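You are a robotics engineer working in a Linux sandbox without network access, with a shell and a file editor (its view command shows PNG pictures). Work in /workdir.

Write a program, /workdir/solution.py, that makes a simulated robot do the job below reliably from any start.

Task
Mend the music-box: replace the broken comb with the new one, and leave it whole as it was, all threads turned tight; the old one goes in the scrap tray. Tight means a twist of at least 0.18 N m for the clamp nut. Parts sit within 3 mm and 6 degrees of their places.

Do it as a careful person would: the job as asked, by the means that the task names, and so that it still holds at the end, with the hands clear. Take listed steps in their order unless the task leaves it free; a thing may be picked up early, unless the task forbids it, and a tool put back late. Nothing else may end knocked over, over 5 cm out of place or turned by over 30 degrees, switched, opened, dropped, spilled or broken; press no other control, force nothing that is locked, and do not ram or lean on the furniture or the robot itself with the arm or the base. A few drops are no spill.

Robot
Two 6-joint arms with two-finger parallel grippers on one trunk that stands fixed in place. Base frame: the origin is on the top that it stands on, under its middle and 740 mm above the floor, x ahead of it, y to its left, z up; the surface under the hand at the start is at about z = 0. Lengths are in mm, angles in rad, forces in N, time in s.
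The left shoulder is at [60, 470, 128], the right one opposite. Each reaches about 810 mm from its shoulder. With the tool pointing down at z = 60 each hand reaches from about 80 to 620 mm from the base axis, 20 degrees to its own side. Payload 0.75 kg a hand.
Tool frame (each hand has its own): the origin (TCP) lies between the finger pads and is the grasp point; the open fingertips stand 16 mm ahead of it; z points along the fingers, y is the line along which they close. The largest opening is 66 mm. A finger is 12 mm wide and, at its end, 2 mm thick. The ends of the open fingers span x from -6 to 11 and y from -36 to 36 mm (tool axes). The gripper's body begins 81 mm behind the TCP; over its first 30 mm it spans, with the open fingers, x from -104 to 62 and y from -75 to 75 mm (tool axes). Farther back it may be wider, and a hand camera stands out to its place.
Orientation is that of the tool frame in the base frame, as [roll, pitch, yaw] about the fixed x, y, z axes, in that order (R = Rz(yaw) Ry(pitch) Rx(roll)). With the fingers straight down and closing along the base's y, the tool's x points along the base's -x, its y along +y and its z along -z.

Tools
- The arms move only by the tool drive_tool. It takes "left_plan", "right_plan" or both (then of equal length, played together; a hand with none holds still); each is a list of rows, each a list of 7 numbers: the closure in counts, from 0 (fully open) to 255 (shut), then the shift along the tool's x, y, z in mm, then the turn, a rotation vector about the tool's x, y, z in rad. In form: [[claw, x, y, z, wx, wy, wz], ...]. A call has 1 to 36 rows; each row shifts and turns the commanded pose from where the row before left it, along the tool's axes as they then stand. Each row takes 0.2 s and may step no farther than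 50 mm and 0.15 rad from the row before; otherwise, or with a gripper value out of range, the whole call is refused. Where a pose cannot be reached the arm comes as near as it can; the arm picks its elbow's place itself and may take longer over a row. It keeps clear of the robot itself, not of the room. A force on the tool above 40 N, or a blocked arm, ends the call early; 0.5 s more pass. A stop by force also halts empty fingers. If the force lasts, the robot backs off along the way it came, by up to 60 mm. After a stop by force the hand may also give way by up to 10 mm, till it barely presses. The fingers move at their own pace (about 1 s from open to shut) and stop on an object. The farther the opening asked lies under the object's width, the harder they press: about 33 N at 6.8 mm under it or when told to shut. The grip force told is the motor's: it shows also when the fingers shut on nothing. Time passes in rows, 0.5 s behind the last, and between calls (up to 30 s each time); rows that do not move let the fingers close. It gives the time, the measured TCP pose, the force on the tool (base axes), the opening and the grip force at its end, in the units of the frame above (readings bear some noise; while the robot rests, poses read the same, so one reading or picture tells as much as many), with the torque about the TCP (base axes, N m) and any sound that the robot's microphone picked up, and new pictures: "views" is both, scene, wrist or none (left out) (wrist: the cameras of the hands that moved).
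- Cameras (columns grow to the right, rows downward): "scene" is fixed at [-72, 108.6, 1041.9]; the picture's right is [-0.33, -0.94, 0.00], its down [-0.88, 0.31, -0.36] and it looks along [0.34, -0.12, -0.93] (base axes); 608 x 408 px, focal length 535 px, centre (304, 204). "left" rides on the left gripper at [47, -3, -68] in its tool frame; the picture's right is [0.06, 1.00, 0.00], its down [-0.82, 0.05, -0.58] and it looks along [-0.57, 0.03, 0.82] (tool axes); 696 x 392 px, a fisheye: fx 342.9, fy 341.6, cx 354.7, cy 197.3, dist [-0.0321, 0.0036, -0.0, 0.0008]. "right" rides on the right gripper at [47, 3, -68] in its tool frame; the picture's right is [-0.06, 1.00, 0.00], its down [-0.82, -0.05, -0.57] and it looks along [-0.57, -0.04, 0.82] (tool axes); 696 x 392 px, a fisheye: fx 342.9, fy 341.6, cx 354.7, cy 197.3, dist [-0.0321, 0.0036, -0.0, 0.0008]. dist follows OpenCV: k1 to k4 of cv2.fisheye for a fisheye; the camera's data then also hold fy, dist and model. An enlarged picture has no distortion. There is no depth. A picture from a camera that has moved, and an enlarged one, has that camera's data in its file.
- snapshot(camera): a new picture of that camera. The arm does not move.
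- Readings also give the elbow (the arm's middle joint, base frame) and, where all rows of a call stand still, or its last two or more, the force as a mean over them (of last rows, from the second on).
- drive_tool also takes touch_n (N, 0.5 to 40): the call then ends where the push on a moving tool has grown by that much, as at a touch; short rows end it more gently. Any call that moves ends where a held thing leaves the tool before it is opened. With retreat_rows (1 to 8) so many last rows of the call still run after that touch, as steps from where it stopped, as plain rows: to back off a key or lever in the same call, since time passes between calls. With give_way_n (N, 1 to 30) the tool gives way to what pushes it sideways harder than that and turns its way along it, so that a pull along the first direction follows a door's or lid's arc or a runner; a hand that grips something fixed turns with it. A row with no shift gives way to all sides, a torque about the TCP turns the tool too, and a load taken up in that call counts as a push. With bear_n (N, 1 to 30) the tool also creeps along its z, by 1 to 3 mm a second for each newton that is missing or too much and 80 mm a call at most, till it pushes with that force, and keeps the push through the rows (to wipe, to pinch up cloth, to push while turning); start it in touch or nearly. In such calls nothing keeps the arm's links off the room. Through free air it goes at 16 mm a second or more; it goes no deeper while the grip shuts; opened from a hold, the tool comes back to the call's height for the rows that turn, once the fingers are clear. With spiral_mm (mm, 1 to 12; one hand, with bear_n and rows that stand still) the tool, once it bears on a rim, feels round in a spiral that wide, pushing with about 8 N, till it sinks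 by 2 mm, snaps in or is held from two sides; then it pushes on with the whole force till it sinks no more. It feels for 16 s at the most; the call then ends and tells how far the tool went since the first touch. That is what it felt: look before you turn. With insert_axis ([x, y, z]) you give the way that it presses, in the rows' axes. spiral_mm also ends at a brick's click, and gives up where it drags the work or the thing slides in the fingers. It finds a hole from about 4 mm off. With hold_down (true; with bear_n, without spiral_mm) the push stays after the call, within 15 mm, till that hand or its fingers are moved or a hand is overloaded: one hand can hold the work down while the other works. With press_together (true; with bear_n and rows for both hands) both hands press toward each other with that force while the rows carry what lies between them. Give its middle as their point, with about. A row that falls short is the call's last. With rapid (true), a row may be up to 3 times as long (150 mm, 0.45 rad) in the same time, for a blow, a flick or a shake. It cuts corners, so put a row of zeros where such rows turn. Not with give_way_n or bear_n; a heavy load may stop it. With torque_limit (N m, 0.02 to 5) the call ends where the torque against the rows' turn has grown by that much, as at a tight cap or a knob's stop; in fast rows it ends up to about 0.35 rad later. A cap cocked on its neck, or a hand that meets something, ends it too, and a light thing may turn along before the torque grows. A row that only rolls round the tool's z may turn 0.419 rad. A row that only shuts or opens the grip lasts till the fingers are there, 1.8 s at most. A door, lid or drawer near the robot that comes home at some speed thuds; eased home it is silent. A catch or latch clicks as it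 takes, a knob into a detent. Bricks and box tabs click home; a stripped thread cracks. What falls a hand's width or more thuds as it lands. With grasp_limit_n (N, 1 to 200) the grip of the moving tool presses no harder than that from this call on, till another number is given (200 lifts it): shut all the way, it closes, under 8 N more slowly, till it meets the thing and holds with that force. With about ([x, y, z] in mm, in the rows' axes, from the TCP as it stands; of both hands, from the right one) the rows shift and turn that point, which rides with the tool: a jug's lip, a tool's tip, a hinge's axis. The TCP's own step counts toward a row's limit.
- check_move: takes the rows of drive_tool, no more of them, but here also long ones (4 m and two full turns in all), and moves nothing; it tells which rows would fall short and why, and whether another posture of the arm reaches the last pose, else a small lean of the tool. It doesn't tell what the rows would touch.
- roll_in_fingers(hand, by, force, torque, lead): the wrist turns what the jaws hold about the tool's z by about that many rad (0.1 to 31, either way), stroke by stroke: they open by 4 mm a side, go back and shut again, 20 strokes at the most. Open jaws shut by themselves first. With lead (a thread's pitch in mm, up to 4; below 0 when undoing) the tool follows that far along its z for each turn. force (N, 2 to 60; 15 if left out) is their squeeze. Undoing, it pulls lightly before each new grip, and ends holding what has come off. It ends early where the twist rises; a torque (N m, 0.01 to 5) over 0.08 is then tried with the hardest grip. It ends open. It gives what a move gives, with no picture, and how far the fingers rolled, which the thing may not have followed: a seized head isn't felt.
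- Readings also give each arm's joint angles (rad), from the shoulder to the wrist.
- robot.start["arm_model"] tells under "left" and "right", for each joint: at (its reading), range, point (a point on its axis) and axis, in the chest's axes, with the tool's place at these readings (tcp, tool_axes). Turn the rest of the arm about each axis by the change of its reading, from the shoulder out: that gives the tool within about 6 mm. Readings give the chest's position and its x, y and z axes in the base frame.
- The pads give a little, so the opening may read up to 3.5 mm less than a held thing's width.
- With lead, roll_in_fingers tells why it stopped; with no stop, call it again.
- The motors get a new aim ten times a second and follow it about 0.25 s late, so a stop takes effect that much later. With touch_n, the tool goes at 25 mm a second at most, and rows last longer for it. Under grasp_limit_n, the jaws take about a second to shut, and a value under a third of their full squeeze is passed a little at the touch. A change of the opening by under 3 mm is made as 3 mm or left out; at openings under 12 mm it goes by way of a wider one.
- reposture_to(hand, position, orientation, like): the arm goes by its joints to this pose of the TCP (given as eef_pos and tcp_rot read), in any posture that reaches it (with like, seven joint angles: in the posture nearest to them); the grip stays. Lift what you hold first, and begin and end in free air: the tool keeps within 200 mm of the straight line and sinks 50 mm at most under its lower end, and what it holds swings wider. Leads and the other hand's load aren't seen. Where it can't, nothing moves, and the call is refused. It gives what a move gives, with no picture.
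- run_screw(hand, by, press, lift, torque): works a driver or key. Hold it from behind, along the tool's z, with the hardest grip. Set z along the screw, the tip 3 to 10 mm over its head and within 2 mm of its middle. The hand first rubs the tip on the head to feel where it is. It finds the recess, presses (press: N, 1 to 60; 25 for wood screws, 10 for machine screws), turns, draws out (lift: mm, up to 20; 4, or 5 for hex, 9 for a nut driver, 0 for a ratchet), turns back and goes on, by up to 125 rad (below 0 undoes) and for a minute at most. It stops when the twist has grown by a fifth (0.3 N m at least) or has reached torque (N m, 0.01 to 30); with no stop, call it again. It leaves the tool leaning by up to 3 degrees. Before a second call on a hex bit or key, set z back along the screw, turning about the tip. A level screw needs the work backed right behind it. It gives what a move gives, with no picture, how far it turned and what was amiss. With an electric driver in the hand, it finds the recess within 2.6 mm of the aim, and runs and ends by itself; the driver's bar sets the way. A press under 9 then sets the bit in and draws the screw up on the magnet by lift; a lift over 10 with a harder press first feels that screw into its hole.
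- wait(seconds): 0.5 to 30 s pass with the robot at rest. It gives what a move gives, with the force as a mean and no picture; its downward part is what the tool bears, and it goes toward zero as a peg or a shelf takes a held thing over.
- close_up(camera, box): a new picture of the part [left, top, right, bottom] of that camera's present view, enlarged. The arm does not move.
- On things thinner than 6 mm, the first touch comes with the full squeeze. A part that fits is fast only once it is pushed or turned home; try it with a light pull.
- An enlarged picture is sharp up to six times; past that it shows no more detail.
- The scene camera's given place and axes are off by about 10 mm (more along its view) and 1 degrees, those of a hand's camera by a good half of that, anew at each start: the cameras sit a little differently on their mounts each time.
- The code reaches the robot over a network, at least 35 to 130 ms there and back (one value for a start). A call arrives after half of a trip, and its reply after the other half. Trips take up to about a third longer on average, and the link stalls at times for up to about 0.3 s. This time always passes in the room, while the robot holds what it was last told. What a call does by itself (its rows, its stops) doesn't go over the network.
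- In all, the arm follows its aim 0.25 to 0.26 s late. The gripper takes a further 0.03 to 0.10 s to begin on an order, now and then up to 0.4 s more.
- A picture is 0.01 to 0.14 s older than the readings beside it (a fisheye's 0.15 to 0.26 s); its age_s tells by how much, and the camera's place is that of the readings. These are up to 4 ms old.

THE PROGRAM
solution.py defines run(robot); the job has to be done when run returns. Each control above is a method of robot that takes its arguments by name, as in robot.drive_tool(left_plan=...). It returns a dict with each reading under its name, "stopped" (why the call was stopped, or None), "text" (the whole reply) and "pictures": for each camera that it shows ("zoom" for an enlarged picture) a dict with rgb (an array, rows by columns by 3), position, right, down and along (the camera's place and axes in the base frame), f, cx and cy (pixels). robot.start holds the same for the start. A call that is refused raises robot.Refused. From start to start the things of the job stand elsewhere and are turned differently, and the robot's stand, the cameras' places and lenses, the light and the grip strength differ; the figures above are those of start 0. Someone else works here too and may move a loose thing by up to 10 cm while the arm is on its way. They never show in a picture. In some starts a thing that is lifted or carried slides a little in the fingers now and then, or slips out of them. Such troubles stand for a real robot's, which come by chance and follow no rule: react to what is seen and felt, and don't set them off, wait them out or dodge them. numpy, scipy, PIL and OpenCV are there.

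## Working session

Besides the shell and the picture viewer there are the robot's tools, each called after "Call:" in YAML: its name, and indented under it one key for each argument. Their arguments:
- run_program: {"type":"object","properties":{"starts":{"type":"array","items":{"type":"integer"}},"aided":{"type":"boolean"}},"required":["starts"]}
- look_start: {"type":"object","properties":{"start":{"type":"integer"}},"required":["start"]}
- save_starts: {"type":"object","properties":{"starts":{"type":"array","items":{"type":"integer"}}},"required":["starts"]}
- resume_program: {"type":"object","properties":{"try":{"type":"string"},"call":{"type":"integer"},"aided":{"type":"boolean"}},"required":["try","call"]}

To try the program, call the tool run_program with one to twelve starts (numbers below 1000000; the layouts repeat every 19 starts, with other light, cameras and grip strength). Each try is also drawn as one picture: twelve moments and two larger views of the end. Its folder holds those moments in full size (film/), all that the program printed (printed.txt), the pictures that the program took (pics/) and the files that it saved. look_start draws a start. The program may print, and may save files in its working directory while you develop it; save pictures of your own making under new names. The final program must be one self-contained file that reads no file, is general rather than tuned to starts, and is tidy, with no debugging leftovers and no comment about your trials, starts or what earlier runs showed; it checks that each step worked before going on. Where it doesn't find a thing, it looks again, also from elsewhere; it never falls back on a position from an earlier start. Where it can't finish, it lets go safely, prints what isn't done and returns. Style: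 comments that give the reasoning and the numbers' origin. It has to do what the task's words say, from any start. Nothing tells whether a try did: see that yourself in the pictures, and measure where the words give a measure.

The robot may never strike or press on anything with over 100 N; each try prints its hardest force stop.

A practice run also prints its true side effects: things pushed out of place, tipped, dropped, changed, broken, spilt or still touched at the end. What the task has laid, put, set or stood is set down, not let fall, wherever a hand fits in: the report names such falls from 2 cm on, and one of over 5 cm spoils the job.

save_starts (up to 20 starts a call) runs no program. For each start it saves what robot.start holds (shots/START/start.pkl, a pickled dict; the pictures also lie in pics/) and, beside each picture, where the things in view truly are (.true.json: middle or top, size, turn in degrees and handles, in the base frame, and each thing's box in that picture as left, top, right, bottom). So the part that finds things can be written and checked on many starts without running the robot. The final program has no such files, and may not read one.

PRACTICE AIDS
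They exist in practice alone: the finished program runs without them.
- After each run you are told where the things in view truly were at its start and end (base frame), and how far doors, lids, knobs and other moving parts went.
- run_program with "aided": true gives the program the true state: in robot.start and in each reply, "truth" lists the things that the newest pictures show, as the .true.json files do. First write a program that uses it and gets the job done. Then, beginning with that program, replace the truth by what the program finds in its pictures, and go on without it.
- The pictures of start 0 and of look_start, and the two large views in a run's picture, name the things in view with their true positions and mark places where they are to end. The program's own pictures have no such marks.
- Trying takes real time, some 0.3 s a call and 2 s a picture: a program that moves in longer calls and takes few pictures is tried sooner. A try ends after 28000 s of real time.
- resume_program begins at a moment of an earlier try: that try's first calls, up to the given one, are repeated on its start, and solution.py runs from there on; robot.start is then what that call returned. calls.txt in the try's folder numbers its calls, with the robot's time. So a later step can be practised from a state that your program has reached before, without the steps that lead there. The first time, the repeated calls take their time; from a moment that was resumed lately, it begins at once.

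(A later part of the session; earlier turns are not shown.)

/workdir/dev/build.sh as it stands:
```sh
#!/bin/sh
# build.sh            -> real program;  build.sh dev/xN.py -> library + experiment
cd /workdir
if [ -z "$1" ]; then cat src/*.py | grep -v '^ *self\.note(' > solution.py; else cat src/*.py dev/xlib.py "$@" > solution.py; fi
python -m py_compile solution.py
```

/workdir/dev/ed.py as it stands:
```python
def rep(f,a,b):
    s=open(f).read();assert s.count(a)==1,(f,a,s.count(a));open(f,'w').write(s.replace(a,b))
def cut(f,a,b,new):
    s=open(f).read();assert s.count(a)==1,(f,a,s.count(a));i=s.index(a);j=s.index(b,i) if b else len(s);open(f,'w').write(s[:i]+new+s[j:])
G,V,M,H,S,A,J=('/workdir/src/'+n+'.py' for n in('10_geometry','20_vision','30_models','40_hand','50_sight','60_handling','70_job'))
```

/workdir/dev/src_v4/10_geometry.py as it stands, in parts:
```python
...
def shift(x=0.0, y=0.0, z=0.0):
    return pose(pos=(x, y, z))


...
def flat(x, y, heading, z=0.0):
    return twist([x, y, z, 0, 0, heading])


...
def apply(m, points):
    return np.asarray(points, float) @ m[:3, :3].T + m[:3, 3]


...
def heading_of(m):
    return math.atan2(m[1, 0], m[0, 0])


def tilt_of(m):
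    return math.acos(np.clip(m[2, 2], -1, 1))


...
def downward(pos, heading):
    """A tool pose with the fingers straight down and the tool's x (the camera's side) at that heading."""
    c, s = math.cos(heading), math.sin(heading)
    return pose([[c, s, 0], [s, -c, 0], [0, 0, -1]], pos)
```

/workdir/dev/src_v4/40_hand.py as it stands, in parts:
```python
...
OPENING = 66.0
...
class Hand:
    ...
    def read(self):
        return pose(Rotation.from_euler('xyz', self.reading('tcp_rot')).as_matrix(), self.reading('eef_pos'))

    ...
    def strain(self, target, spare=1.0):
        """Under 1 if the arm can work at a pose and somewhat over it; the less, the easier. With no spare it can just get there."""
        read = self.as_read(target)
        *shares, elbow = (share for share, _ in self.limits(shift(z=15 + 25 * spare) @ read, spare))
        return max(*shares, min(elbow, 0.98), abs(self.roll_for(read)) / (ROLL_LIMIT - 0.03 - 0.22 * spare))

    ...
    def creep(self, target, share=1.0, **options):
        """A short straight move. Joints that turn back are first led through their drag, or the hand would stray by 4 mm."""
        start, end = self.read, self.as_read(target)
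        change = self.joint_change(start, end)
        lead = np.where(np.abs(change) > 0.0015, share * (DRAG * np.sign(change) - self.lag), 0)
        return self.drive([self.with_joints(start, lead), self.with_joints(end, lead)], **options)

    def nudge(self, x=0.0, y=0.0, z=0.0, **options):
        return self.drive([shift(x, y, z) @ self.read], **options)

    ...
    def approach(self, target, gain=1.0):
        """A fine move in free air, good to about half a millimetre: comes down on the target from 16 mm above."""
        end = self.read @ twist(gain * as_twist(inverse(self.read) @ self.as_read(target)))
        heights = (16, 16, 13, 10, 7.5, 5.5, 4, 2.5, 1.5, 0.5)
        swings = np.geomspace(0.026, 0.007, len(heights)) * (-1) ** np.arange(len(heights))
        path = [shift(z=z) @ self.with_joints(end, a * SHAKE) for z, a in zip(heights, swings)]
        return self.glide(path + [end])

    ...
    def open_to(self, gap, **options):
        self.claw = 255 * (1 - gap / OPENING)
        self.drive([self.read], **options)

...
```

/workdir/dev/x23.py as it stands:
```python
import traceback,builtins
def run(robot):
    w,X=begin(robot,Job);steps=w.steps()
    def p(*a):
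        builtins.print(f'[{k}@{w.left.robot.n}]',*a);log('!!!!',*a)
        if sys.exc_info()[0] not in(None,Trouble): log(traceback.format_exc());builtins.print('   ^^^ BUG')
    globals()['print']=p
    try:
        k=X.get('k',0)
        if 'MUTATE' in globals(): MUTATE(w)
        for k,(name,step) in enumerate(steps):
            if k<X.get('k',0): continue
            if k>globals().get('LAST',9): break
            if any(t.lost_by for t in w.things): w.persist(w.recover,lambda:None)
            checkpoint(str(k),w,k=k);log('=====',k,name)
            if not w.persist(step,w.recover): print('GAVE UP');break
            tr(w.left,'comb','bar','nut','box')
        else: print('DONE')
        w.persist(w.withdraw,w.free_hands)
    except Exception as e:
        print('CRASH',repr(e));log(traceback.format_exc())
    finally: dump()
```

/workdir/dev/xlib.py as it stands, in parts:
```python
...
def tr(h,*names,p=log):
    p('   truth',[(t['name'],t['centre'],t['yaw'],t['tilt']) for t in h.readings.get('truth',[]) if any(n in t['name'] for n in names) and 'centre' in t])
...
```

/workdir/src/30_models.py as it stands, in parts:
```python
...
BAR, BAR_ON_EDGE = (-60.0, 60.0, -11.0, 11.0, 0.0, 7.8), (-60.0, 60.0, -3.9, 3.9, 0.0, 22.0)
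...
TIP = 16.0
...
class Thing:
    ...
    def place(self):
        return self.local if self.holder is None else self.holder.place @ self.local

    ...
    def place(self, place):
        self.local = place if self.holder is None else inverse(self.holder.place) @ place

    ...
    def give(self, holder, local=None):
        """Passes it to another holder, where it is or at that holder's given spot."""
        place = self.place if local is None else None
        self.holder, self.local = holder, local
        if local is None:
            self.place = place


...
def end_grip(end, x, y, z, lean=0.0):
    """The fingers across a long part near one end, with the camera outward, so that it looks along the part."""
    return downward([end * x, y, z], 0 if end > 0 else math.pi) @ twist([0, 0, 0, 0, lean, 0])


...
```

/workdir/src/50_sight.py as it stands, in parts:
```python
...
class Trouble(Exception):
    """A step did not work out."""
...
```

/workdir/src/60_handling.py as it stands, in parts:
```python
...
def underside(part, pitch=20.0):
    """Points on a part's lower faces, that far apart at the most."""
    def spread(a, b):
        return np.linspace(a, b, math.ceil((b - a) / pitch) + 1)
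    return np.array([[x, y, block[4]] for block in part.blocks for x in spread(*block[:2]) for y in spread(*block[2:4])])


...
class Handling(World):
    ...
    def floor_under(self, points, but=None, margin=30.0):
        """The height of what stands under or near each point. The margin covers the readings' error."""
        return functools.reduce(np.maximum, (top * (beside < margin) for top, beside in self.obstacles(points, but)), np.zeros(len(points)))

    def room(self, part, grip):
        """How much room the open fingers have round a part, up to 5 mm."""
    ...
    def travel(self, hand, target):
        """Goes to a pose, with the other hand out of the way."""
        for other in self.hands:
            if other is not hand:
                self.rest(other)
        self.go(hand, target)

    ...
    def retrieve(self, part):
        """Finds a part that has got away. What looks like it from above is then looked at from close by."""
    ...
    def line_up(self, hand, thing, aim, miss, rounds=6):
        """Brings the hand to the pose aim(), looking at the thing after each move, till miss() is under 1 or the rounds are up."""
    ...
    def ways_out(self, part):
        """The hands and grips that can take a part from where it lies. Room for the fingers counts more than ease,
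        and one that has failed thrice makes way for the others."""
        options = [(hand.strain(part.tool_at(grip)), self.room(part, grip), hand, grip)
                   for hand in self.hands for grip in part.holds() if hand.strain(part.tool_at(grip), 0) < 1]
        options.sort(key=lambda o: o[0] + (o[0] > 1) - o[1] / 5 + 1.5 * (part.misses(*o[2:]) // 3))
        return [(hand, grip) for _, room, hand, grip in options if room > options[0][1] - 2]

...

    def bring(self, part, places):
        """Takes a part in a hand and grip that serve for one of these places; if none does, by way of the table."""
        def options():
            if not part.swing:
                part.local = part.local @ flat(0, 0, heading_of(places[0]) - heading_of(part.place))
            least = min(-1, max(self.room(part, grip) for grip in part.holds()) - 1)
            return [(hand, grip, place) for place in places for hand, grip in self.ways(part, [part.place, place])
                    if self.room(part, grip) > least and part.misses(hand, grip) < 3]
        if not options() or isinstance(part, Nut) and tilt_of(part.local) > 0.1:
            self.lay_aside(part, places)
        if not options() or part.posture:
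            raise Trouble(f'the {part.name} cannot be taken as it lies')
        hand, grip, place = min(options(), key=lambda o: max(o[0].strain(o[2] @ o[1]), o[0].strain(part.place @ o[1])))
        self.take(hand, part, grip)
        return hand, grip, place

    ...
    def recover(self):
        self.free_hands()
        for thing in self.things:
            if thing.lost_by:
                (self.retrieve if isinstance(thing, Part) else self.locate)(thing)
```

```bash
cd /workdir && python - <<'E'
exec(open('dev/ed.py').read())
rep(A,"""    def bring(self, part, places):
""","""    def tip_over(self, bar):
        \"\"\"Lays the bar flat when it stands on its edge: the shut fingertips bear on its top and draw it to the freer side.\"\"\"
        for _ in range(3):
            if not bar.posture:
                return
            side = min((-1, 1), key=lambda s: self.floor_under(apply(bar.place, underside(bar) + [0, 18 * s, 0]), bar, 5).sum())
            # The fingertips' middle is 3 mm ahead of the TCP.
            tools = [bar.place @ downward([0, 2 * side, BAR_ON_EDGE[5] + TIP], end * math.pi / 2) @ shift(-3) for end in (-1, 1)]
            hand, tool = min(itertools.product(self.hands, tools), key=lambda way: way[0].strain(way[1]))
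            if hand is not bar.seen_by:
                bar.lost_by = hand
                self.retrieve(bar)
                continue
            hand.open_to(0)
            self.travel(hand, shift(z=30) @ tool)
            hand.approach(shift(z=10) @ tool)
            hand.nudge(z=-20, step=1.0, touch_n=6.0)
            # Once its top has gone 8 mm, it falls by itself.
            hand.creep(shift(*20 * side * bar.place[:2, 1], -2) @ hand.tool, step=2.5)
            hand.nudge(z=30, step=6)
            bar.lost_by = hand
            self.retrieve(bar)
        raise Trouble(f'the {bar.name} does not lie flat')

    def bring(self, part, places):
""")
E
cat dev/xlib.py dev/cp.sh dev/lg.sh; for s in 2 8 11; do echo == $s; cat runs/048_start$s/printed.txt | cut -c1-150; done
```

```text
import pickle,sys
np.set_printoptions(precision=2,suppress=True,linewidth=220)
def things(r):
    d={}
    for t in r.get('truth',[]): d.setdefault(t['name'],[]).append(t)
    return d
def true_place(T,name,k=0):
    t=T[name][k];return flat(t['centre'][0],t['centre'][1],math.radians(t['yaw']),t['foot_top_z'][0])
def six(m): return np.r_[m[:3,3],turn_vector(m)*57.3]
def diff(a,b): return np.r_[a[:3,3]-b[:3,3],turn_vector(a[:3,:3]@b[:3,:3].T)*57.3]
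LOG=open('log.txt','w')
def log(*a): LOG.write(' '.join(map(str,a))+'\n');LOG.flush()
def say(h,tag,p=log):
    p(f"{tag} t={h.readings['time']} tool={h.tool[:3,3]} F={h.reading('force')} T={h.reading('wrist_torque')} gap={h.gap} gf={h.reading('grasp_force')} stop={h.readings['stopped']}")
META=[]
def dump(): pickle.dump(META,open('meta.pkl','wb'))
def state(w):
    who=lambda x: None if x is None else x.side if isinstance(x,Hand) else 'box' if isinstance(x,Box) else 'tray'
    return [(who(t.holder),t.local,who(t.seen_by),getattr(t,'as_gripped',None),getattr(t,'posture',0),who(t.lost_by)) for t in w.things]
def restore(w,st):
    W={None:None,'tray':w.tray,'box':w.box,'left':w.left,'right':w.right}
    for t,(h,l,s,g,*e) in zip(w.things,st):
        t.holder=W[h];t.local=l;t.seen_by=W[s];t.as_gripped=g
        if e and isinstance(t,Part): t.lie(e[0])
class Counted:
    def __init__(s,robot,n=0): s.r=robot;s.n=n;s.start=robot.start;s.Refused=robot.Refused
    def __getattr__(s,k):
        f=getattr(s.r,k)
        def g(**a):
            s.n+=1;r=f(**a)
            extra=[l for l in r['text'].split('\n') if l and not l.startswith(('stops so far','left_','right_','time','chest','left joints','right joints','Picture','picture'))]
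            if k not in('snapshot','close_up') and extra: log('   [%d %s]'%(s.n,k),' | '.join(extra).replace('the commanded pose','CP').replace('the force on the tool changed by as much as was asked','TOUCH')[:170])
            return r
        return g
def checkpoint(name,w,**extra):
    r=w.left.robot
    d=dict(n=r.n,st={k:v for k,v in w.left.readings.items() if k!='pictures'},hands=[{k:v for k,v in vars(h).items() if k not in('robot','readings')} for h in w.hands],things=state(w),extra=extra)
    pickle.dump(d,open(f'cp_{name}.pkl','wb'));log('CHECKPOINT',name,r.n)
def begin(robot,cls):
    if 'CP' in globals():
        import base64;d=pickle.loads(base64.b64decode(CP));robot=Counted(robot,d['n']);st=d['st'];st.update(robot.start);robot.start=st
        w=cls(robot);restore(w,d['things'])
        for h,v in zip(w.hands,d["hands"]):vars(h).update(v)
        return w,d['extra']
    return cls(Counted(robot)),{}
def tr(h,*names,p=log):
    p('   truth',[(t['name'],t['centre'],t['yaw'],t['tilt']) for t in h.readings.get('truth',[]) if any(n in t['name'] for n in names) and 'centre' in t])
_hlook=Hand.look
def _l(h):
    v=_hlook(h);META.append(dict(n=h.robot.n,side=h.side,pic=v.picture,camera=v.camera,clear=np.packbits(h.without_fingers(v).clear),tool=h.tool,read=h.read,mount=h.mount,gap=h.gap,truth=h.readings.get('truth'),fits=[]));return v
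Hand.look=_l

def _note(w,h,tag,t,f):
    if tag=='fallen':
        META[-1]['things']=state(w);META[-1]['fallen']=(w.things.index(t),f[:8]);META[-1]['box']=w.box.place
        log(f'  #{len(META)-1} fallen {h.side[0]} {t.name}',*[f'| {s:.2f} p{k} {p[:3,3].round(0)} h{heading_of(p)*57.3:.0f} t{tilt_of(p)*57.3:.0f}' for s,k,p in f[:3]]);tr(h,t.name.split()[-1]);return
    if not isinstance(f,Fit):
        log(f'  {tag} {t.name}',f if tag!='nestle' and tag!='down' else f*[1,1,1,57,57,57],'F',h.reading('force'),'T',h.reading('wrist_torque'),'z',round(h.tool[2,3],1));return
    META[-1]['things']=state(w);META[-1]['fits'].append((w.things.index(t),f.place,f.score))
    head=f'  #{len(META)-1} t={h.readings["time"]:.0f} {tag} {h.side[0]} {t.name} {f.score:.2f} n={f.count}'
    if tag=='held':
        g=min(t.grips+([t.turning_grip()] if isinstance(t,Nut) else []),key=lambda g:np.linalg.norm(six(g@t.local)))
        log(head,six(inverse(g)@inverse(f.place)@h.tool).round(1),'gap',h.gap)
    elif tag=='fallen': log(head,six(f.place).round(1));tr(h,t.name.split()[-1])
    elif tag=='part': log(head,six(inverse(w.box.place@t.seat)@f.place).round(1))
    else: log(head,'d',diff(inverse(f.place)@h.tool,inverse(t.place)@h.tool).round(1),'tcp',(inverse(f.place)@h.tool)[:3,3].round(1),'sp',(f.spread[:3]).round(2))
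World.note=_note
#!/bin/sh
# cp.sh runs/NNN/cp_x.pkl : append the checkpoint to solution.py
python - "$1" <<'P'
import sys,base64,pickle
b=open(sys.argv[1],'rb').read();open('/workdir/solution.py','a').write('\nCP=%r\n'%base64.b64encode(b));print('resume at call',pickle.loads(b)['n'])
P
#!/bin/sh
# lg.sh RUN FROM TO : compact log of steps FROM..TO
awk "/===== $2/{p=1} /===== $(($3+1))/{p=0} p" /workdir/runs/$1/log.txt | sed 's/music-box/box/; s/clamp //; s/   */ /g; s/\[ /[/g; s/ sp \[.*//; s/stops so far: [0-9]*, the hardest at [0-9]* N//; s/-0\. /0 /g; s/\. / /g' | grep -vE '^ truth|^CHECK|^ \[[0-9]+ [a-z_]+\] *$' | cut -c1-160
== 2
[3@203] FORCED DROP clamp bar 2 10 box frame [-10. -48.  90.] 1
[3@205] Trouble: the clamp bar has slipped out of the left hand.
[4@237] Trouble: the broken comb is not square in the fingers.
[4@269] FORCED DROP broken comb 24 33 box frame [-221.  126.   86.] 144
[4@271] Trouble: the broken comb has slipped out of the left hand.
[5@347] FORCED DROP new comb 7 14 box frame [146.  13. 103.] 35
[5@349] Trouble: the new comb has slipped out of the right hand.
[5@369] Trouble: the new comb could not be gripped as it lay, so it has been dragged away from there.
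[5@416] Trouble: the jaws shut to 0.0 mm on the new comb.
[5@463] Trouble: the jaws shut to 0.0 mm on the new comb.
[5@498] Trouble: the jaws shut to 0.0 mm on the new comb.
[5@520] Trouble: the new comb could not be gripped as it lay, so it has been dragged away from there.
[6@607] FORCED DROP clamp bar 7 8 box frame [-90. -37.  91.] 0
[6@609] Trouble: the clamp bar has slipped out of the left hand.
[6@634] Trouble: the clamp bar could not be gripped as it lay, so it has been dragged away from there.
[6@747] Trouble: the clamp bar is nowhere to be seen.
[6@808] Trouble: the clamp bar could not be gripped as it lay, so it has been dragged away from there.
[6@889] Trouble: the clamp bar could not be gripped as it lay, so it has been dragged away from there.
[6@986] Trouble: the clamp bar is nowhere to be seen.
[6@1072] Trouble: the clamp bar is nowhere to be seen.
[6@1156] Trouble: the jaws shut to 0.0 mm on the clamp bar.
[6@1219] Trouble: the clamp bar could not be gripped as it lay, so it has been dragged away from there.
[6@1310] Trouble: the clamp bar is nowhere to be seen.
[6@1399] Trouble: the clamp bar is nowhere to be seen.
[6@1494] Trouble: the clamp bar is nowhere to be seen.
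[6@1494] GAVE UP
== 8
[3@217] Trouble: the clamp bar has slipped out of the left hand.
[3@258] FORCED DROP clamp bar 7 14 box frame [-95. -91.  77.] 2
[3@260] Trouble: the clamp bar has slipped out of the left hand.
[3@341] Trouble: the clamp bar is nowhere to be seen.
[3@436] Trouble: the clamp bar is nowhere to be seen.
[3@535] Trouble: the jaws shut to 0.0 mm on the clamp bar.
[3@616] Trouble: the clamp bar is nowhere to be seen.
[3@809] Trouble: the left hand does not get to the clamp bar.
[3@869] Trouble: the clamp bar could not be gripped as it lay, so it has been dragged away from there.
[4@911] FORCED DROP broken comb 19 20 box frame [-361.   44.   87.] 30
[4@913] Trouble: the broken comb has slipped out of the left hand.
[5@956] FORCED DROP new comb 6 13 box frame [171. -52.  61.] 28
[5@958] Trouble: the new comb has slipped out of the right hand.
[5@980] Trouble: the new comb could not be gripped as it lay, so it has been dragged away from there.
[5@1002] Trouble: the new comb could not be gripped as it lay, so it has been dragged away from there.
[6@1119] FORCED DROP clamp bar 3 7 box frame [-89. -91.  85.] 3
[6@1121] Trouble: the clamp bar has slipped out of the left hand.
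[6@1218] Trouble: the clamp bar is nowhere to be seen.
[6@1323] Trouble: the clamp bar is nowhere to be seen.
[6@1436] Trouble: the clamp bar is nowhere to be seen.
[6@1544] Trouble: the clamp bar is nowhere to be seen.
[6@1657] Trouble: the clamp bar is nowhere to be seen.
[6@1755] Trouble: the clamp bar is nowhere to be seen.
[6@1857] Trouble: the clamp bar is nowhere to be seen.
[6@1949] Trouble: the clamp bar is nowhere to be seen.
[6@2057] Trouble: the clamp bar is nowhere to be seen.
[6@2170] Trouble: the clamp bar is nowhere to be seen.
[6@2262] Trouble: the clamp bar is nowhere to be seen.
[6@2262] GAVE UP
== 11
[3@216] FORCED DROP clamp bar 4 8 box frame [ -0. -88.  94.] 0
[3@218] Trouble: the clamp bar has slipped out of the right hand.
[4@267] FORCED DROP broken comb 9 20 box frame [-102.   95.   95.] 45
[4@269] Trouble: the broken comb has slipped out of the left hand.
[5@361] FORCED DROP new comb 32 31 box frame [ 56. -17.  96.] 0
[5@363] Trouble: the new comb has slipped out of the right hand.
[6@451] FORCED DROP clamp bar 6 9 box frame [ 68. -64.  98.] 3
[6@453] Trouble: the clamp bar has slipped out of the right hand.
[6@475] Trouble: the clamp bar could not be gripped as it lay, so it has been dragged away from there.
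[6@547] Trouble: the clamp bar is nowhere to be seen.
[6@621] Trouble: the clamp bar is nowhere to be seen.
[6@692] Trouble: the clamp bar is nowhere to be seen.
[6@766] Trouble: the clamp bar is nowhere to be seen.
[6@834] Trouble: the clamp bar is nowhere to be seen.
[6@908] Trouble: the clamp bar is nowhere to be seen.
[6@979] Trouble: the clamp bar is nowhere to be seen.
[6@1047] Trouble: the clamp bar is nowhere to be seen.
[6@1121] Trouble: the clamp bar is nowhere to be seen.
[6@1192] Trouble: the clamp bar is nowhere to be seen.
[6@1192] GAVE UP
```

```bash
cd /workdir && python - <<'E'
exec(open('dev/ed.py').read())
rep(A,"""            tools = [bar.place @ downward([0, 2 * side, BAR_ON_EDGE[5] + TIP], end * math.pi / 2) @ shift(-3) for end in (-1, 1)]
            hand, tool = min(itertools.product(self.hands, tools), key=lambda way: way[0].strain(way[1]))
            if hand is not bar.seen_by:
                bar.lost_by = hand
                self.retrieve(bar)
                continue
""","""            tools = [bar.place @ downward([0, 2 * side, BAR_ON_EDGE[5] + TIP], end * math.pi / 2) @ shift(-3) for end in (-1, 1)]
            hand = bar.seen_by
            tool = min(tools, key=hand.strain)
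""")
rep(A,"""                (self.retrieve if isinstance(thing, Part) else self.locate)(thing)
""","""                (self.retrieve if isinstance(thing, Part) else self.locate)(thing)
        self.tip_over(self.bar)
""")
E
cat > dev/x26.py <<'E'
def MUTATE(w):
    """the bar has just been lost under the lower hand"""
    h=min(w.hands,key=lambda h:abs(h.read[1,3]))
    for x in w.hands: x.aim=x.read;x.claw=255*(1-x.gap/OPENING)
    w.bar.give(None,flat(*h.tool[:2,3],heading_of(w.bar.place)));w.bar.lost_by=h
    tr(h,'bar',p=print)
E
echo "LAST=3" > /tmp/last.py; sh dev/build.sh dev/x23.py dev/x26.py /tmp/last.py; sh dev/cp.sh runs/048_start8/cp_3.pkl
```

```text
resume at call 193
```

Call:
resume_program:
  try: "048_start8"
  call: 260
  aided: true

```text
start 8: the program ran to its end; ended at 450 s after 25 calls; force stops 0; side effects: none; picture: runs/049_start8/film.png
truly, at the start (base frame, mm): musical box middle [263.0, -7.0, 40.0], turned -95.0 degrees; new comb middle [190.0, -283.0, 5.0], turned -45.0 degrees; clamp bar middle [227.0, -4.0, 56.0], turned -95.0 degrees; clamp nut middle [231.0, 38.0, 67.0], turned -95.0 degrees; clamp nut middle [224.0, -46.0, 67.0], turned -95.0 degrees; broken comb middle [249.0, -5.0, 47.0], turned -95.0 degrees; scrap tray inside top [319.0, 322.0, 4.0], turned -65.0 degrees; leaflet middle [547.0, -37.0, 133.0], turned -90.0 degrees; scrap tray middle [319.0, 322.0, 13.0], turned -65.0 degrees
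truly, at the end (base frame, mm): musical box middle [263.0, -7.0, 40.0], turned -95.0 degrees; new comb middle [190.0, -283.0, 5.0], turned -45.0 degrees; clamp bar middle [158.0, 96.0, 4.0], turned -94.0 degrees; clamp nut middle [234.0, 92.0, 33.0], turned 33.0 degrees; clamp nut middle [219.0, -99.0, 33.0], turned -122.0 degrees; broken comb middle [249.0, -6.0, 47.0], turned -95.0 degrees; scrap tray inside top [319.0, 322.0, 4.0], turned -65.0 degrees; scrap tray middle [319.0, 322.0, 13.0], turned -65.0 degrees
[3@193]    truth [('clamp bar', [169.0, 95.0, 11.0], -94.0, 90)]
```

```bash
cd /workdir && echo "LAST=6" > /tmp/last.py; sh dev/build.sh dev/x23.py dev/x26.py /tmp/last.py; sh dev/cp.sh runs/048_start11/cp_6.pkl
```

```text
resume at call 428
```

Call:
resume_program:
  try: "048_start11"
  call: 475
  aided: true

```text
start 11: the program ran to its end; ended at 1367 s after 471 calls; force stops 9, the hardest at 53 N; side effects: none; picture: runs/050_start11/film.png
truly, at the start (base frame, mm): musical box middle [293.0, 14.0, 40.0], turned -46.0 degrees; new comb middle [232.0, -317.0, 5.0], turned 130.0 degrees; clamp bar middle [267.0, -11.0, 56.0], turned -46.0 degrees; clamp nut middle [238.0, 19.0, 67.0], turned -46.0 degrees; clamp nut middle [296.0, -42.0, 67.0], turned -46.0 degrees; broken comb middle [283.0, 3.0, 47.0], turned -46.0 degrees; scrap tray inside top [243.0, 359.0, 4.0], turned -117.0 degrees; leaflet middle [573.0, 35.0, 133.0], turned -88.0 degrees; scrap tray middle [243.0, 359.0, 13.0], turned -117.0 degrees
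truly, at the end (base frame, mm): musical box middle [293.0, 14.0, 40.0], turned -46.0 degrees; new comb middle [283.0, 3.0, 47.0], turned -47.0 degrees; clamp bar middle [270.0, -95.0, 4.0], turned -46.0 degrees; clamp nut middle [201.0, 59.0, 33.0], turned 131.0 degrees; clamp nut middle [326.0, -71.0, 33.0], turned -48.0 degrees; broken comb middle [244.0, 365.0, 9.0], turned 63.0 degrees; scrap tray inside top [243.0, 359.0, 4.0], turned -117.0 degrees; scrap tray middle [243.0, 359.0, 13.0], turned -117.0 degrees
[6@428]    truth [('clamp bar', [275.0, -90.0, 11.0], -46.0, 90)]
[6@487] Trouble: the jaws shut to 0.0 mm on the clamp bar.
[6@527] Trouble: the jaws shut to 0.0 mm on the clamp bar.
[6@567] Trouble: the jaws shut to 0.0 mm on the clamp bar.
[6@601] Trouble: the jaws shut to 0.0 mm on the clamp bar.
[6@641] Trouble: the jaws shut to 0.0 mm on the clamp bar.
[6@681] Trouble: the jaws shut to 0.0 mm on the clamp bar.
[6@715] Trouble: the jaws shut to 0.0 mm on the clamp bar.
[6@750] Trouble: the jaws shut to 0.0 mm on the clamp bar.
[6@782] Trouble: the jaws shut to 0.0 mm on the clamp bar.
[6@817] Trouble: the jaws shut to 0.0 mm on the clamp bar.
[6@858] Trouble: the jaws shut to 0.0 mm on the clamp bar.
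[6@896] Trouble: the jaws shut to 0.0 mm on the clamp bar.
[6@896] GAVE UP
```

```bash
cd /workdir && sh dev/build.sh dev/x23.py dev/x26.py /tmp/last.py; sh dev/cp.sh runs/048_start2/cp_6.pkl
```

```text
resume at call 587
```

Call:
resume_program:
  try: "048_start2"
  call: 634
  aided: true

```text
start 2: the program ran to its end; ended at 1034 s after 67 calls; force stops 1, the hardest at 56 N; side effects: none; picture: runs/051_start2/film.png
truly, at the start (base frame, mm): musical box middle [208.0, 96.0, 40.0], turned -88.0 degrees; new comb middle [278.0, -145.0, 5.0], turned -20.0 degrees; clamp bar middle [172.0, 95.0, 56.0], turned -88.0 degrees; clamp nut middle [170.0, 137.0, 67.0], turned -88.0 degrees; clamp nut middle [173.0, 53.0, 67.0], turned -88.0 degrees; broken comb middle [193.0, 96.0, 47.0], turned -88.0 degrees; scrap tray inside top [311.0, 406.0, 4.0], turned -73.0 degrees; leaflet middle [508.0, 12.0, 133.0], turned -92.0 degrees; scrap tray middle [311.0, 406.0, 13.0], turned -73.0 degrees
truly, at the end (base frame, mm): musical box middle [208.0, 97.0, 40.0], turned -88.0 degrees; new comb middle [194.0, 95.0, 47.0], turned -89.0 degrees; clamp bar middle [171.0, 96.0, 56.0], turned -89.0 degrees; clamp nut middle [209.0, 194.0, 33.0], turned 61.0 degrees; clamp nut middle [172.0, 5.0, 33.0], turned 53.0 degrees; broken comb middle [299.0, 413.0, 9.0], turned 105.0 degrees; scrap tray inside top [312.0, 407.0, 4.0], turned -73.0 degrees; scrap tray middle [312.0, 407.0, 13.0], turned -73.0 degrees
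[6@587]    truth [('clamp bar', [114.0, 237.0, 11.0], -102.0, 90)]
```

```bash
cd /workdir && head -90 runs/050_start11/log.txt | cut -c1-200
```

```text
!!!!    truth [('clamp bar', [275.0, -90.0, 11.0], -46.0, 90)]
  #0 t=693 see r music-box 0.67 n=342 d [-6.4 -1.1  3.8 -0.7  0.1  0.6] tcp [  77.2 -122.1  209.3] sp [0.4  0.62 0.71]
  #0 fallen r clamp bar | 0.88 p1 [281. -84.   1.] h133 t1 | 0.88 p1 [281. -84.   1.] h-47 t1 | 0.70 p1 [ 304. -110.    1.] h-47 t1
   truth [('clamp bar', [275.0, -90.0, 11.0], -46.0, 90)]
  #1 t=699 see r music-box 0.64 n=348 d [ 3.  -0.3 -1.7  0.5 -0.1 -1.3] tcp [ 89.2 -79.9 119. ] sp [0.17 0.2  0.27]
  #1 fallen r clamp bar | 0.43 p1 [277. -82.  -1.] h136 t0 | 0.42 p1 [277. -82.  -1.] h-44 t0 | 0.40 p0 [296. -66.  36.] h134 t4
   truth [('clamp bar', [275.0, -90.0, 11.0], -46.0, 90)]
  #2 t=704 see r music-box 0.73 n=320 d [-0.7 -0.7 -2.1  0.2  0.4  1.7] tcp [ 31.4 -77.4 193.2] sp [0.38 0.6  0.62]
  #2 fallen r clamp bar | 0.53 p0 [278. -43.  13.] h-48 t5 | 0.53 p0 [278. -43.  13.] h132 t5 | 0.53 p0 [255. -18.  14.] h-47 t6
   truth [('clamp bar', [275.0, -90.0, 11.0], -46.0, 90)]
  #3 t=709 see r music-box 0.69 n=330 d [ 1.3 -0.5 -1.3 -0.1  0.3 -1.1] tcp [ 58.4 -52.8 129. ] sp [0.17 0.29 0.52]
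  #3 fallen r clamp bar | 0.60 p1 [260. -64.   1.] h134 t0 | 0.60 p1 [260. -64.   1.] h-46 t0 | 0.50 p0 [293. -67.  53.] h133 t2
   truth [('clamp bar', [275.0, -90.0, 11.0], -46.0, 90)]
   [447 drive_tool] stopped in row 15 (right hand): TOUCH; CP now lies on the row's line, as far along as the tool got
  #4 t=732 see r music-box 0.68 n=233 d [-2.2 -1.8  1.5  0.3 -0.6  0.6] tcp [  35.9 -111.2  201. ] sp [0.46 0.72 0.4 ]
  #4 fallen r clamp bar | 0.69 p0 [272. -90.   5.] h135 t6 | 0.68 p0 [271. -91.  10.] h-45 t11 | 0.66 p0 [273. -90.   2.] h135 t4
   truth [('clamp bar', [270.0, -95.0, 4.0], -46.0, 0)]
  #5 t=736 see r music-box 0.56 n=168 d [ 0.3 -0.6  0.9  0.2 -0.4 -1.1] tcp [  61.  -116.8  127.1] sp [0.29 0.36 0.39]
  #5 fallen r clamp bar | 0.88 p0 [273. -88.   0.] h-45 t1 | 0.88 p0 [273. -88.   0.] h-45 t1 | 0.88 p0 [273. -88.   0.] h135 t1
   truth [('clamp bar', [270.0, -95.0, 4.0], -46.0, 0)]
CHECKPOINT 6 456
===== 6 put back the clamp bar
  #6 t=744 see r clamp bar 0.86 n=110 d [-2.4  0.4  4.3  0.3 -0.7  0.9] tcp [ 22.6  -2.1 152.3] sp [1.54 3.13 1.09]
  #7 t=747 see r clamp bar 0.84 n=112 d [ 3.9  1.1 -2.2  0.1  0.3 -1.2] tcp [29.8  3.1 64.6] sp [0.28 1.05 0.44]
  #8 t=750 see r clamp bar 0.79 n=106 d [ 1.4  0.4 -0.6  0.   0.1 -0.2] tcp [25.9  2.7 39. ] sp [0.13 0.35 0.32]
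  #9 t=754 see r clamp bar 0.79 n=106 d [ 0.2 -0.1 -0.2 -0.  -0.1 -0.1] tcp [26.5  2.4 38.6] sp [0.14 0.25 0.29]
  #10 t=758 see r clamp bar 0.80 n=107 d [ 0.2 -0.2  0.3 -0.   0.  -0.1] tcp [26.4 -0.  39.2] sp [0.12 0.25 0.27]
   [473 drive_tool] stopped in row 10 (right hand): the force on the tool passed its limit at 42 N (the readings are from after the stop); CP is now the measured one
  #11 t=762 see r clamp bar 0.79 n=105 d [-0.3 -0.1 -0.1 -0.  -0.  -0. ] tcp [26.1  0.2 39.3] sp [0.11 0.25 0.29]
  #12 t=766 see r clamp bar 0.84 n=112 d [ 0.2  0.3 -0.2 -0.   0.1  0.2] tcp [25.7  2.9 38.8] sp [0.12 0.26 0.28]
  #13 t=770 see r clamp bar 0.80 n=107 d [-0.2 -0.3  0.1 -0.   0.  -0. ] tcp [26.1  0.1 39. ] sp [0.13 0.25 0.27]
   [482 drive_tool] stopped in row 4 (right hand): TOUCH; CP now lies on the row's line, as far along as the tool got
  down clamp bar [  0.22  -0.2  -21.1    0.17   0.03   0.41] F [-1.3 -1.6 -2.3] T [ 0.28 -0.1   0.02] z 39.1
!!!! Trouble: the jaws shut to 0.0 mm on the clamp bar.
  #14 t=784 see r music-box 0.70 n=360 d [-0.6  2.4 -0.5 -0.7  1.1  1.4] tcp [ 85.4 -90.9 202.4] sp [0.37 0.57 0.52]
  #14 fallen r clamp bar | 0.88 p0 [272. -90.  -4.] h133 t5 | 0.88 p0 [272. -90.  -4.] h-47 t5 | 0.88 p0 [272. -90.  -2.] h-47 t6
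   truth [('clamp bar', [270.0, -95.0, 4.0], -46.0, 0)]
  #15 t=788 see r music-box 0.71 n=383 d [ 1.7  0.8  1.4 -0.8 -0.6 -1.3] tcp [ 87.3 -89.  126. ] sp [0.22 0.21 0.33]
  #15 fallen r clamp bar | 0.86 p0 [270. -90.  -1.] h134 t1 | 0.85 p0 [270. -90.  -1.] h-46 t1 | 0.85 p0 [270. -90.  -1.] h-46 t1
   truth [('clamp bar', [270.0, -95.0, 4.0], -46.0, 0)]
  #16 t=794 see r clamp bar 0.81 n=103 d [-1.2  0.   0.1  0.1 -0.1  0.2] tcp [ 22.9  -1.5 139. ] sp [0.85 0.98 0.72]
  #17 t=796 see r clamp bar 0.80 n=107 d [ 1.7 -0.9 -0.8  0.2 -0.5 -1. ] tcp [25.5  2.1 74.7] sp [0.34 1.06 0.51]
  #18 t=800 see r clamp bar 0.80 n=107 d [ 1.5 -0.4 -0.3  0.2 -0.1 -0.3] tcp [29.2  1.7 38.5] sp [0.12 0.4  0.31]
  #19 t=804 see r clamp bar 0.80 n=107 d [-0.3 -0.1 -0.   0.  -0.  -0.2] tcp [26.3 -1.2 38.8] sp [0.13 0.26 0.29]
  #20 t=808 see r clamp bar 0.81 n=108 d [ 0.5 -0.1 -0.   0.1 -0.  -0.1] tcp [25.6  2.5 38.7] sp [0.11 0.26 0.29]
   [513 drive_tool] stopped in row 10 (right hand): the force on the tool passed its limit at 43 N (the readings are from after the stop); CP is now the measured one
  #21 t=812 see r clamp bar 0.80 n=107 d [-0.2 -0.   0.1  0.1  0.1  0.2] tcp [25.6  2.  38.6] sp [0.12 0.24 0.27]
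  #22 t=816 see r clamp bar 0.85 n=113 d [-0.1 -0.  -0.2  0.   0.1  0. ] tcp [25.3  2.1 38.4] sp [0.11 0.24 0.28]
  #23 t=820 see r clamp bar 0.83 n=110 d [ 0.1 -0.1 -0.2  0.  -0.  -0.1] tcp [26.9  1.7 38.3] sp [0.12 0.25 0.28]
   [522 drive_tool] stopped in row 4 (right hand): TOUCH; CP now lies on the row's line, as far along as the tool got
  down clamp bar [  0.94  -1.62 -20.35   0.64   0.22   0.7 ] F [-1.1 -1.3 -1.6] T [ 0.3  -0.1  -0.03] z 38.4
!!!! Trouble: the jaws shut to 0.0 mm on the clamp bar.
  #24 t=833 see r music-box 0.65 n=345 d [-1.1 -0.3  0.4 -0.1  1.1  1.3] tcp [ 85.  -90.2 203.2] sp [0.33 0.55 0.49]
  #24 fallen r clamp bar | 0.88 p0 [272. -90.  -2.] h133 t4 | 0.88 p0 [272. -90.  -2.] h-47 t4 | 0.87 p0 [272. -89.  -1.] h133 t5
   truth [('clamp bar', [270.0, -95.0, 4.0], -46.0, 0)]
  #25 t=838 see r music-box 0.70 n=376 d [ 0.7 -0.2  1.3 -0.7 -0.8 -1.5] tcp [ 86.2 -89.  126.9] sp [0.23 0.22 0.33]
  #25 fallen r clamp bar | 0.87 p0 [271. -90.   0.] h-46 t2 | 0.87 p0 [271. -90.   0.] h134 t2 | 0.87 p0 [271. -90.   0.] h134 t2
   truth [('clamp bar', [270.0, -95.0, 4.0], -46.0, 0)]
  #26 t=843 see r clamp bar 0.85 n=113 d [-1.3 -0.   0.1  0.  -0.2  0.2] tcp [ 24.1  -3.  137.3] sp [0.79 0.95 0.63]
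  #27 t=846 see r clamp bar 0.83 n=111 d [ 2.2 -0.6 -1.4  0.2 -0.4 -0.8] tcp [25.9  3.  76.1] sp [0.39 1.08 0.5 ]
  #28 t=850 see r clamp bar 0.85 n=113 d [ 1.7 -0.7  0.1  0.2  0.  -0.7] tcp [28.8  0.5 38.6] sp [0.12 0.4  0.3 ]
  #29 t=854 see r clamp bar 0.83 n=111 d [ 0.4  0.2 -0.1  0.1  0.1  0.1] tcp [28.2 -0.6 38.7] sp [0.11 0.25 0.28]
  #30 t=858 see r clamp bar 0.81 n=108 d [ 0.4 -0.2 -0.   0.  -0.1 -0.1] tcp [27.   2.9 38.4] sp [0.13 0.26 0.29]
   [553 drive_tool] stopped in row 11 (right hand): the force on the tool passed its limit at 45 N (the readings are from after the stop); CP is now the measured one
  #31 t=862 see r clamp bar 0.83 n=110 d [-0.8 -0.  -0.2  0.1  0.   0.1] tcp [26.9  2.6 38.5] sp [0.13 0.25 0.28]
  #32 t=866 see r clamp bar 0.80 n=107 d [-0.2  0.3  0.2  0.1  0.   0.1] tcp [26.9  1.6 38.6] sp [0.11 0.24 0.28]
  #33 t=870 see r clamp bar 0.79 n=105 d [ 0.6 -0.3  0.4  0.  -0.2 -0.2] tcp [24.7  0.4 39.1] sp [0.12 0.25 0.3 ]
   [562 drive_tool] stopped in row 4 (right hand): TOUCH; CP now lies on the row's line, as far along as the tool got
  down clamp bar [ -0.98   2.52 -21.35  -0.38   0.05  -0.08] F [-2.5 -3.7 -3.1] T [ 0.22 -0.21  0.05] z 39.4
!!!! Trouble: the jaws shut to 0.0 mm on the clamp bar.
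  #34 t=884 see r music-box 0.68 n=351 d [-1.1 -1.2 -1.1  0.3  1.5  1.3] tcp [ 83.9 -92.7 199.1] sp [0.33 0.54 0.52]
  #34 fallen r clamp bar | 0.87 p0 [272. -90.  -3.] h133 t7 | 0.87 p0 [272. -90.  -3.] h-47 t7 | 0.87 p0 [272. -90.  -3.] h133 t7
   truth [('clamp bar', [270.0, -95.0, 4.0], -46.0, 0)]
  #35 t=889 see r music-box 0.68 n=370 d [ 1.3  1.4  1.7 -0.9 -0.6 -1.1] tcp [ 86.9 -90.  130.7] sp [0.22 0.23 0.33]
  #35 fallen r clamp bar | 0.84 p0 [270. -90.  -0.] h-46 t2 | 0.84 p0 [270. -90.  -0.] h134 t2 | 0.84 p0 [271. -90.   0.] h-46 t2
   truth [('clamp bar', [270.0, -95.0, 4.0], -46.0, 0)]
  #36 t=899 see r clamp bar 0.91 n=120 d [ 4.4 -0.1  1.2 -0.1  2.3  0.2] tcp [-19.5  -1.2 144.9] sp [1.61 3.76 0.97]
  #37 t=902 see r clamp bar 0.89 n=118 d [-1.  -1.4 -3.  -0.  -1.7 -1.2] tcp [-29.7   2.6  63.8] sp [0.22 0.99 0.44]
  #38 t=906 see r clamp bar 0.86 n=114 d [-0.1 -0.2  0.   0.1 -0.2 -0.3] tcp [-25.3   0.7  38.4] sp [0.1  0.35 0.3 ]
  #39 t=910 see r clamp bar 0.88 n=117 d [ 0.1  0.2  0.2  0.1 -0.   0.1] tcp [-26.2   0.3  38.3] sp [0.1  0.24 0.26]
  #40 t=914 see r clamp bar 0.88 n=116 d [ 0.1 -0.1 -0.6  0.  -0.1  0.1] tcp [-26.9   2.   38. ] sp [0.1  0.25 0.26]
  #41 t=918 see r clamp bar 0.86 n=114 d [-0.2 -0.   0.2  0.  -0.2 -0. ] tcp [-26.9   0.8  38. ] sp [0.1  0.24 0.26]
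   [596 drive_tool] stopped in row 3 (right hand): the force on the tool passed its limit at 53 N (the readings are from after the stop); CP is now the measured one
  down clamp bar [  0.54   0.72 -20.05  -0.42  -0.16   0.17] F [-0.9 -1.6 -2.4] T [ 0.36 -0.05  0.02] z 38.0
!!!! Trouble: the jaws shut to 0.0 mm on the clamp bar.
  #42 t=932 see r music-box 0.54 n=119 d [-2.9  3.2 -9.7 -0.4 -1.7  0.4] tcp [ 30.4 -88.8 190.8] sp [0.75 1.37 1.68]
  #42 fallen r clamp bar | 0.84 p0 [275. -97. -12.] h-47 t5 | 0.84 p0 [275. -97. -10.] h133 t7 | 0.83 p0 [275. -97. -10.] h-47 t7
   truth [('clamp bar', [270.0, -95.0, 4.0], -46.0, 0)]
  #43 t=937 see r music-box 0.49 n=102 d [ 2.5  0.   2.5 -0.1 -0.1 -1.2] tcp [ 44.5 -89.7 131.5] sp [0.28 0.72 1.  ]
  #43 fallen r clamp bar | 0.88 p0 [273. -95.  -9.] h-46 t5 | 0.88 p0 [273. -95.  -8.] h-46 t5 | 0.88 p0 [273. -95.  -8.] h134 t5
```

```bash
cd /workdir && python - <<'E'
exec(open('dev/ed.py').read())
cut(A,"    def tip_over(self, bar):","    def bring(self, part, places):",'''    def freer_side(self, part):
        """Which way along its own y a long part has more room."""
        return min((-1, 1), key=lambda side: self.floor_under(apply(part.place, underside(part) + [0, 18 * side, 0]), part, 5).sum())

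    def push(self, hand, part, way):
        """Moves the fingertips by a shift along a part's axes, and looks where that has left the part."""
        hand.creep(shift(*part.place[:3, :3] @ way) @ hand.tool, step=2.5, touch_n=15.0)
        hand.nudge(z=30, step=6)
        part.lost_by = hand
        self.retrieve(part)

    def tip_over(self, bar):
        """Lays the bar flat when it stands on its edge: the shut fingertips bear on its top and draw it to the freer side."""
        hand, side = bar.seen_by, self.freer_side(bar)
        # The fingertips' middle is 3 mm ahead of the TCP.
        tools = [bar.place @ downward([0, 2 * side, BAR_ON_EDGE[5] + TIP], end * math.pi / 2) @ shift(-3) for end in (-1, 1)]
        tool = min(tools, key=hand.strain)
        hand.open_to(0)
        self.travel(hand, shift(z=30) @ tool)
        hand.approach(shift(z=10) @ tool)
        hand.nudge(z=-20, step=1.0, touch_n=6.0)
        # Once its top has gone 8 mm, it falls by itself.
        self.push(hand, bar, [0, 20 * side, -2])

    def shove(self, part):
        """Gets a long part away from what it lies tight against: the shut fingertips push at one end, along it and outward."""
        side = self.freer_side(part)
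        y = part.grips[0][1, 3] + 3 * side

        def start(end):
            return part.place @ end_grip(end, 71, y, TIP + 3)

        def effort(hand, end):
            blocked = self.floor_under(apply(part.place, [[71 * end, y, 0], [-105 * end, y, 0]]), part, 8).any()
            return blocked + max(hand.strain(start(end)), hand.strain(start(end) @ shift(-55)))
        hand, end = min(itertools.product(self.hands, (-1, 1)), key=lambda way: effort(*way))
        hand.open_to(32)
        self.travel(hand, shift(z=130) @ start(end))
        self.line_up(hand, part, lambda: shift(z=28) @ start(end), lambda off: np.abs(off[:3]).max() / 2.5)
        hand.open_to(0)
        hand.creep(start(end), step=2, touch_n=10.0)
        # At this slant the fingers do not slide off the end.
        self.push(hand, part, [-55 * end, 24 * side, 0])

    def work_loose(self, part):
        """Gets the bar or a comb to lie so that the fingers can take it."""
        for _ in range(4):
            if part.posture:
                self.tip_over(part)
            elif part.holder is None and max((self.room(part, grip) for _, grip in self.ways_out(part)), default=0) < -2:
                self.shove(part)

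''')
rep(A,"""        self.tip_over(self.bar)
""","""        self.work_loose(self.bar)
""")
rep(A,"""        if not options() or isinstance(part, Nut) and tilt_of(part.local) > 0.1:
""","""        if not isinstance(part, Nut):
            self.work_loose(part)
        if not options() or isinstance(part, Nut) and tilt_of(part.local) > 0.1:
""")
E
echo "LAST=6" > /tmp/last.py; sh dev/build.sh dev/x23.py dev/x26.py /tmp/last.py; sh dev/cp.sh runs/048_start11/cp_6.pkl
```

```text
resume at call 428
```

Call:
resume_program:
  try: "048_start11"
  call: 475
  aided: true

```text
start 11: the program ran to its end; ended at 1268 s after 427 calls; force stops 2, the hardest at 46 N; side effects: none; picture: runs/052_start11/film.png
truly, at the start (base frame, mm): musical box middle [293.0, 14.0, 40.0], turned -46.0 degrees; new comb middle [232.0, -317.0, 5.0], turned 130.0 degrees; clamp bar middle [267.0, -11.0, 56.0], turned -46.0 degrees; clamp nut middle [238.0, 19.0, 67.0], turned -46.0 degrees; clamp nut middle [296.0, -42.0, 67.0], turned -46.0 degrees; broken comb middle [283.0, 3.0, 47.0], turned -46.0 degrees; scrap tray inside top [243.0, 359.0, 4.0], turned -117.0 degrees; leaflet middle [573.0, 35.0, 133.0], turned -88.0 degrees; scrap tray middle [243.0, 359.0, 13.0], turned -117.0 degrees
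truly, at the end (base frame, mm): musical box middle [293.0, 14.0, 40.0], turned -46.0 degrees; new comb middle [283.0, 3.0, 47.0], turned -47.0 degrees; clamp bar middle [247.0, -78.0, 4.0], turned -52.0 degrees; clamp nut middle [201.0, 59.0, 33.0], turned 131.0 degrees; clamp nut middle [325.0, -71.0, 33.0], turned -48.0 degrees; broken comb middle [244.0, 365.0, 9.0], turned 63.0 degrees; scrap tray inside top [243.0, 359.0, 4.0], turned -117.0 degrees; scrap tray middle [243.0, 359.0, 13.0], turned -117.0 degrees
[6@428]    truth [('clamp bar', [275.0, -90.0, 11.0], -46.0, 90)]
[6@505] Trouble: the jaws shut to 0.0 mm on the clamp bar.
[6@533] Trouble: the jaws shut to 0.0 mm on the clamp bar.
[6@561] Trouble: the jaws shut to 0.0 mm on the clamp bar.
[6@589] Trouble: the jaws shut to 0.0 mm on the clamp bar.
[6@617] Trouble: the jaws shut to 0.0 mm on the clamp bar.
[6@651] Trouble: the jaws shut to 0.0 mm on the clamp bar.
[6@688] Trouble: the jaws shut to 0.0 mm on the clamp bar.
[6@719] Trouble: the jaws shut to 0.0 mm on the clamp bar.
[6@756] Trouble: the jaws shut to 0.0 mm on the clamp bar.
[6@781] Trouble: the jaws shut to 0.0 mm on the clamp bar.
[6@821] Trouble: the jaws shut to 0.0 mm on the clamp bar.
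[6@852] Trouble: the jaws shut to 0.0 mm on the clamp bar.
[6@852] GAVE UP
```

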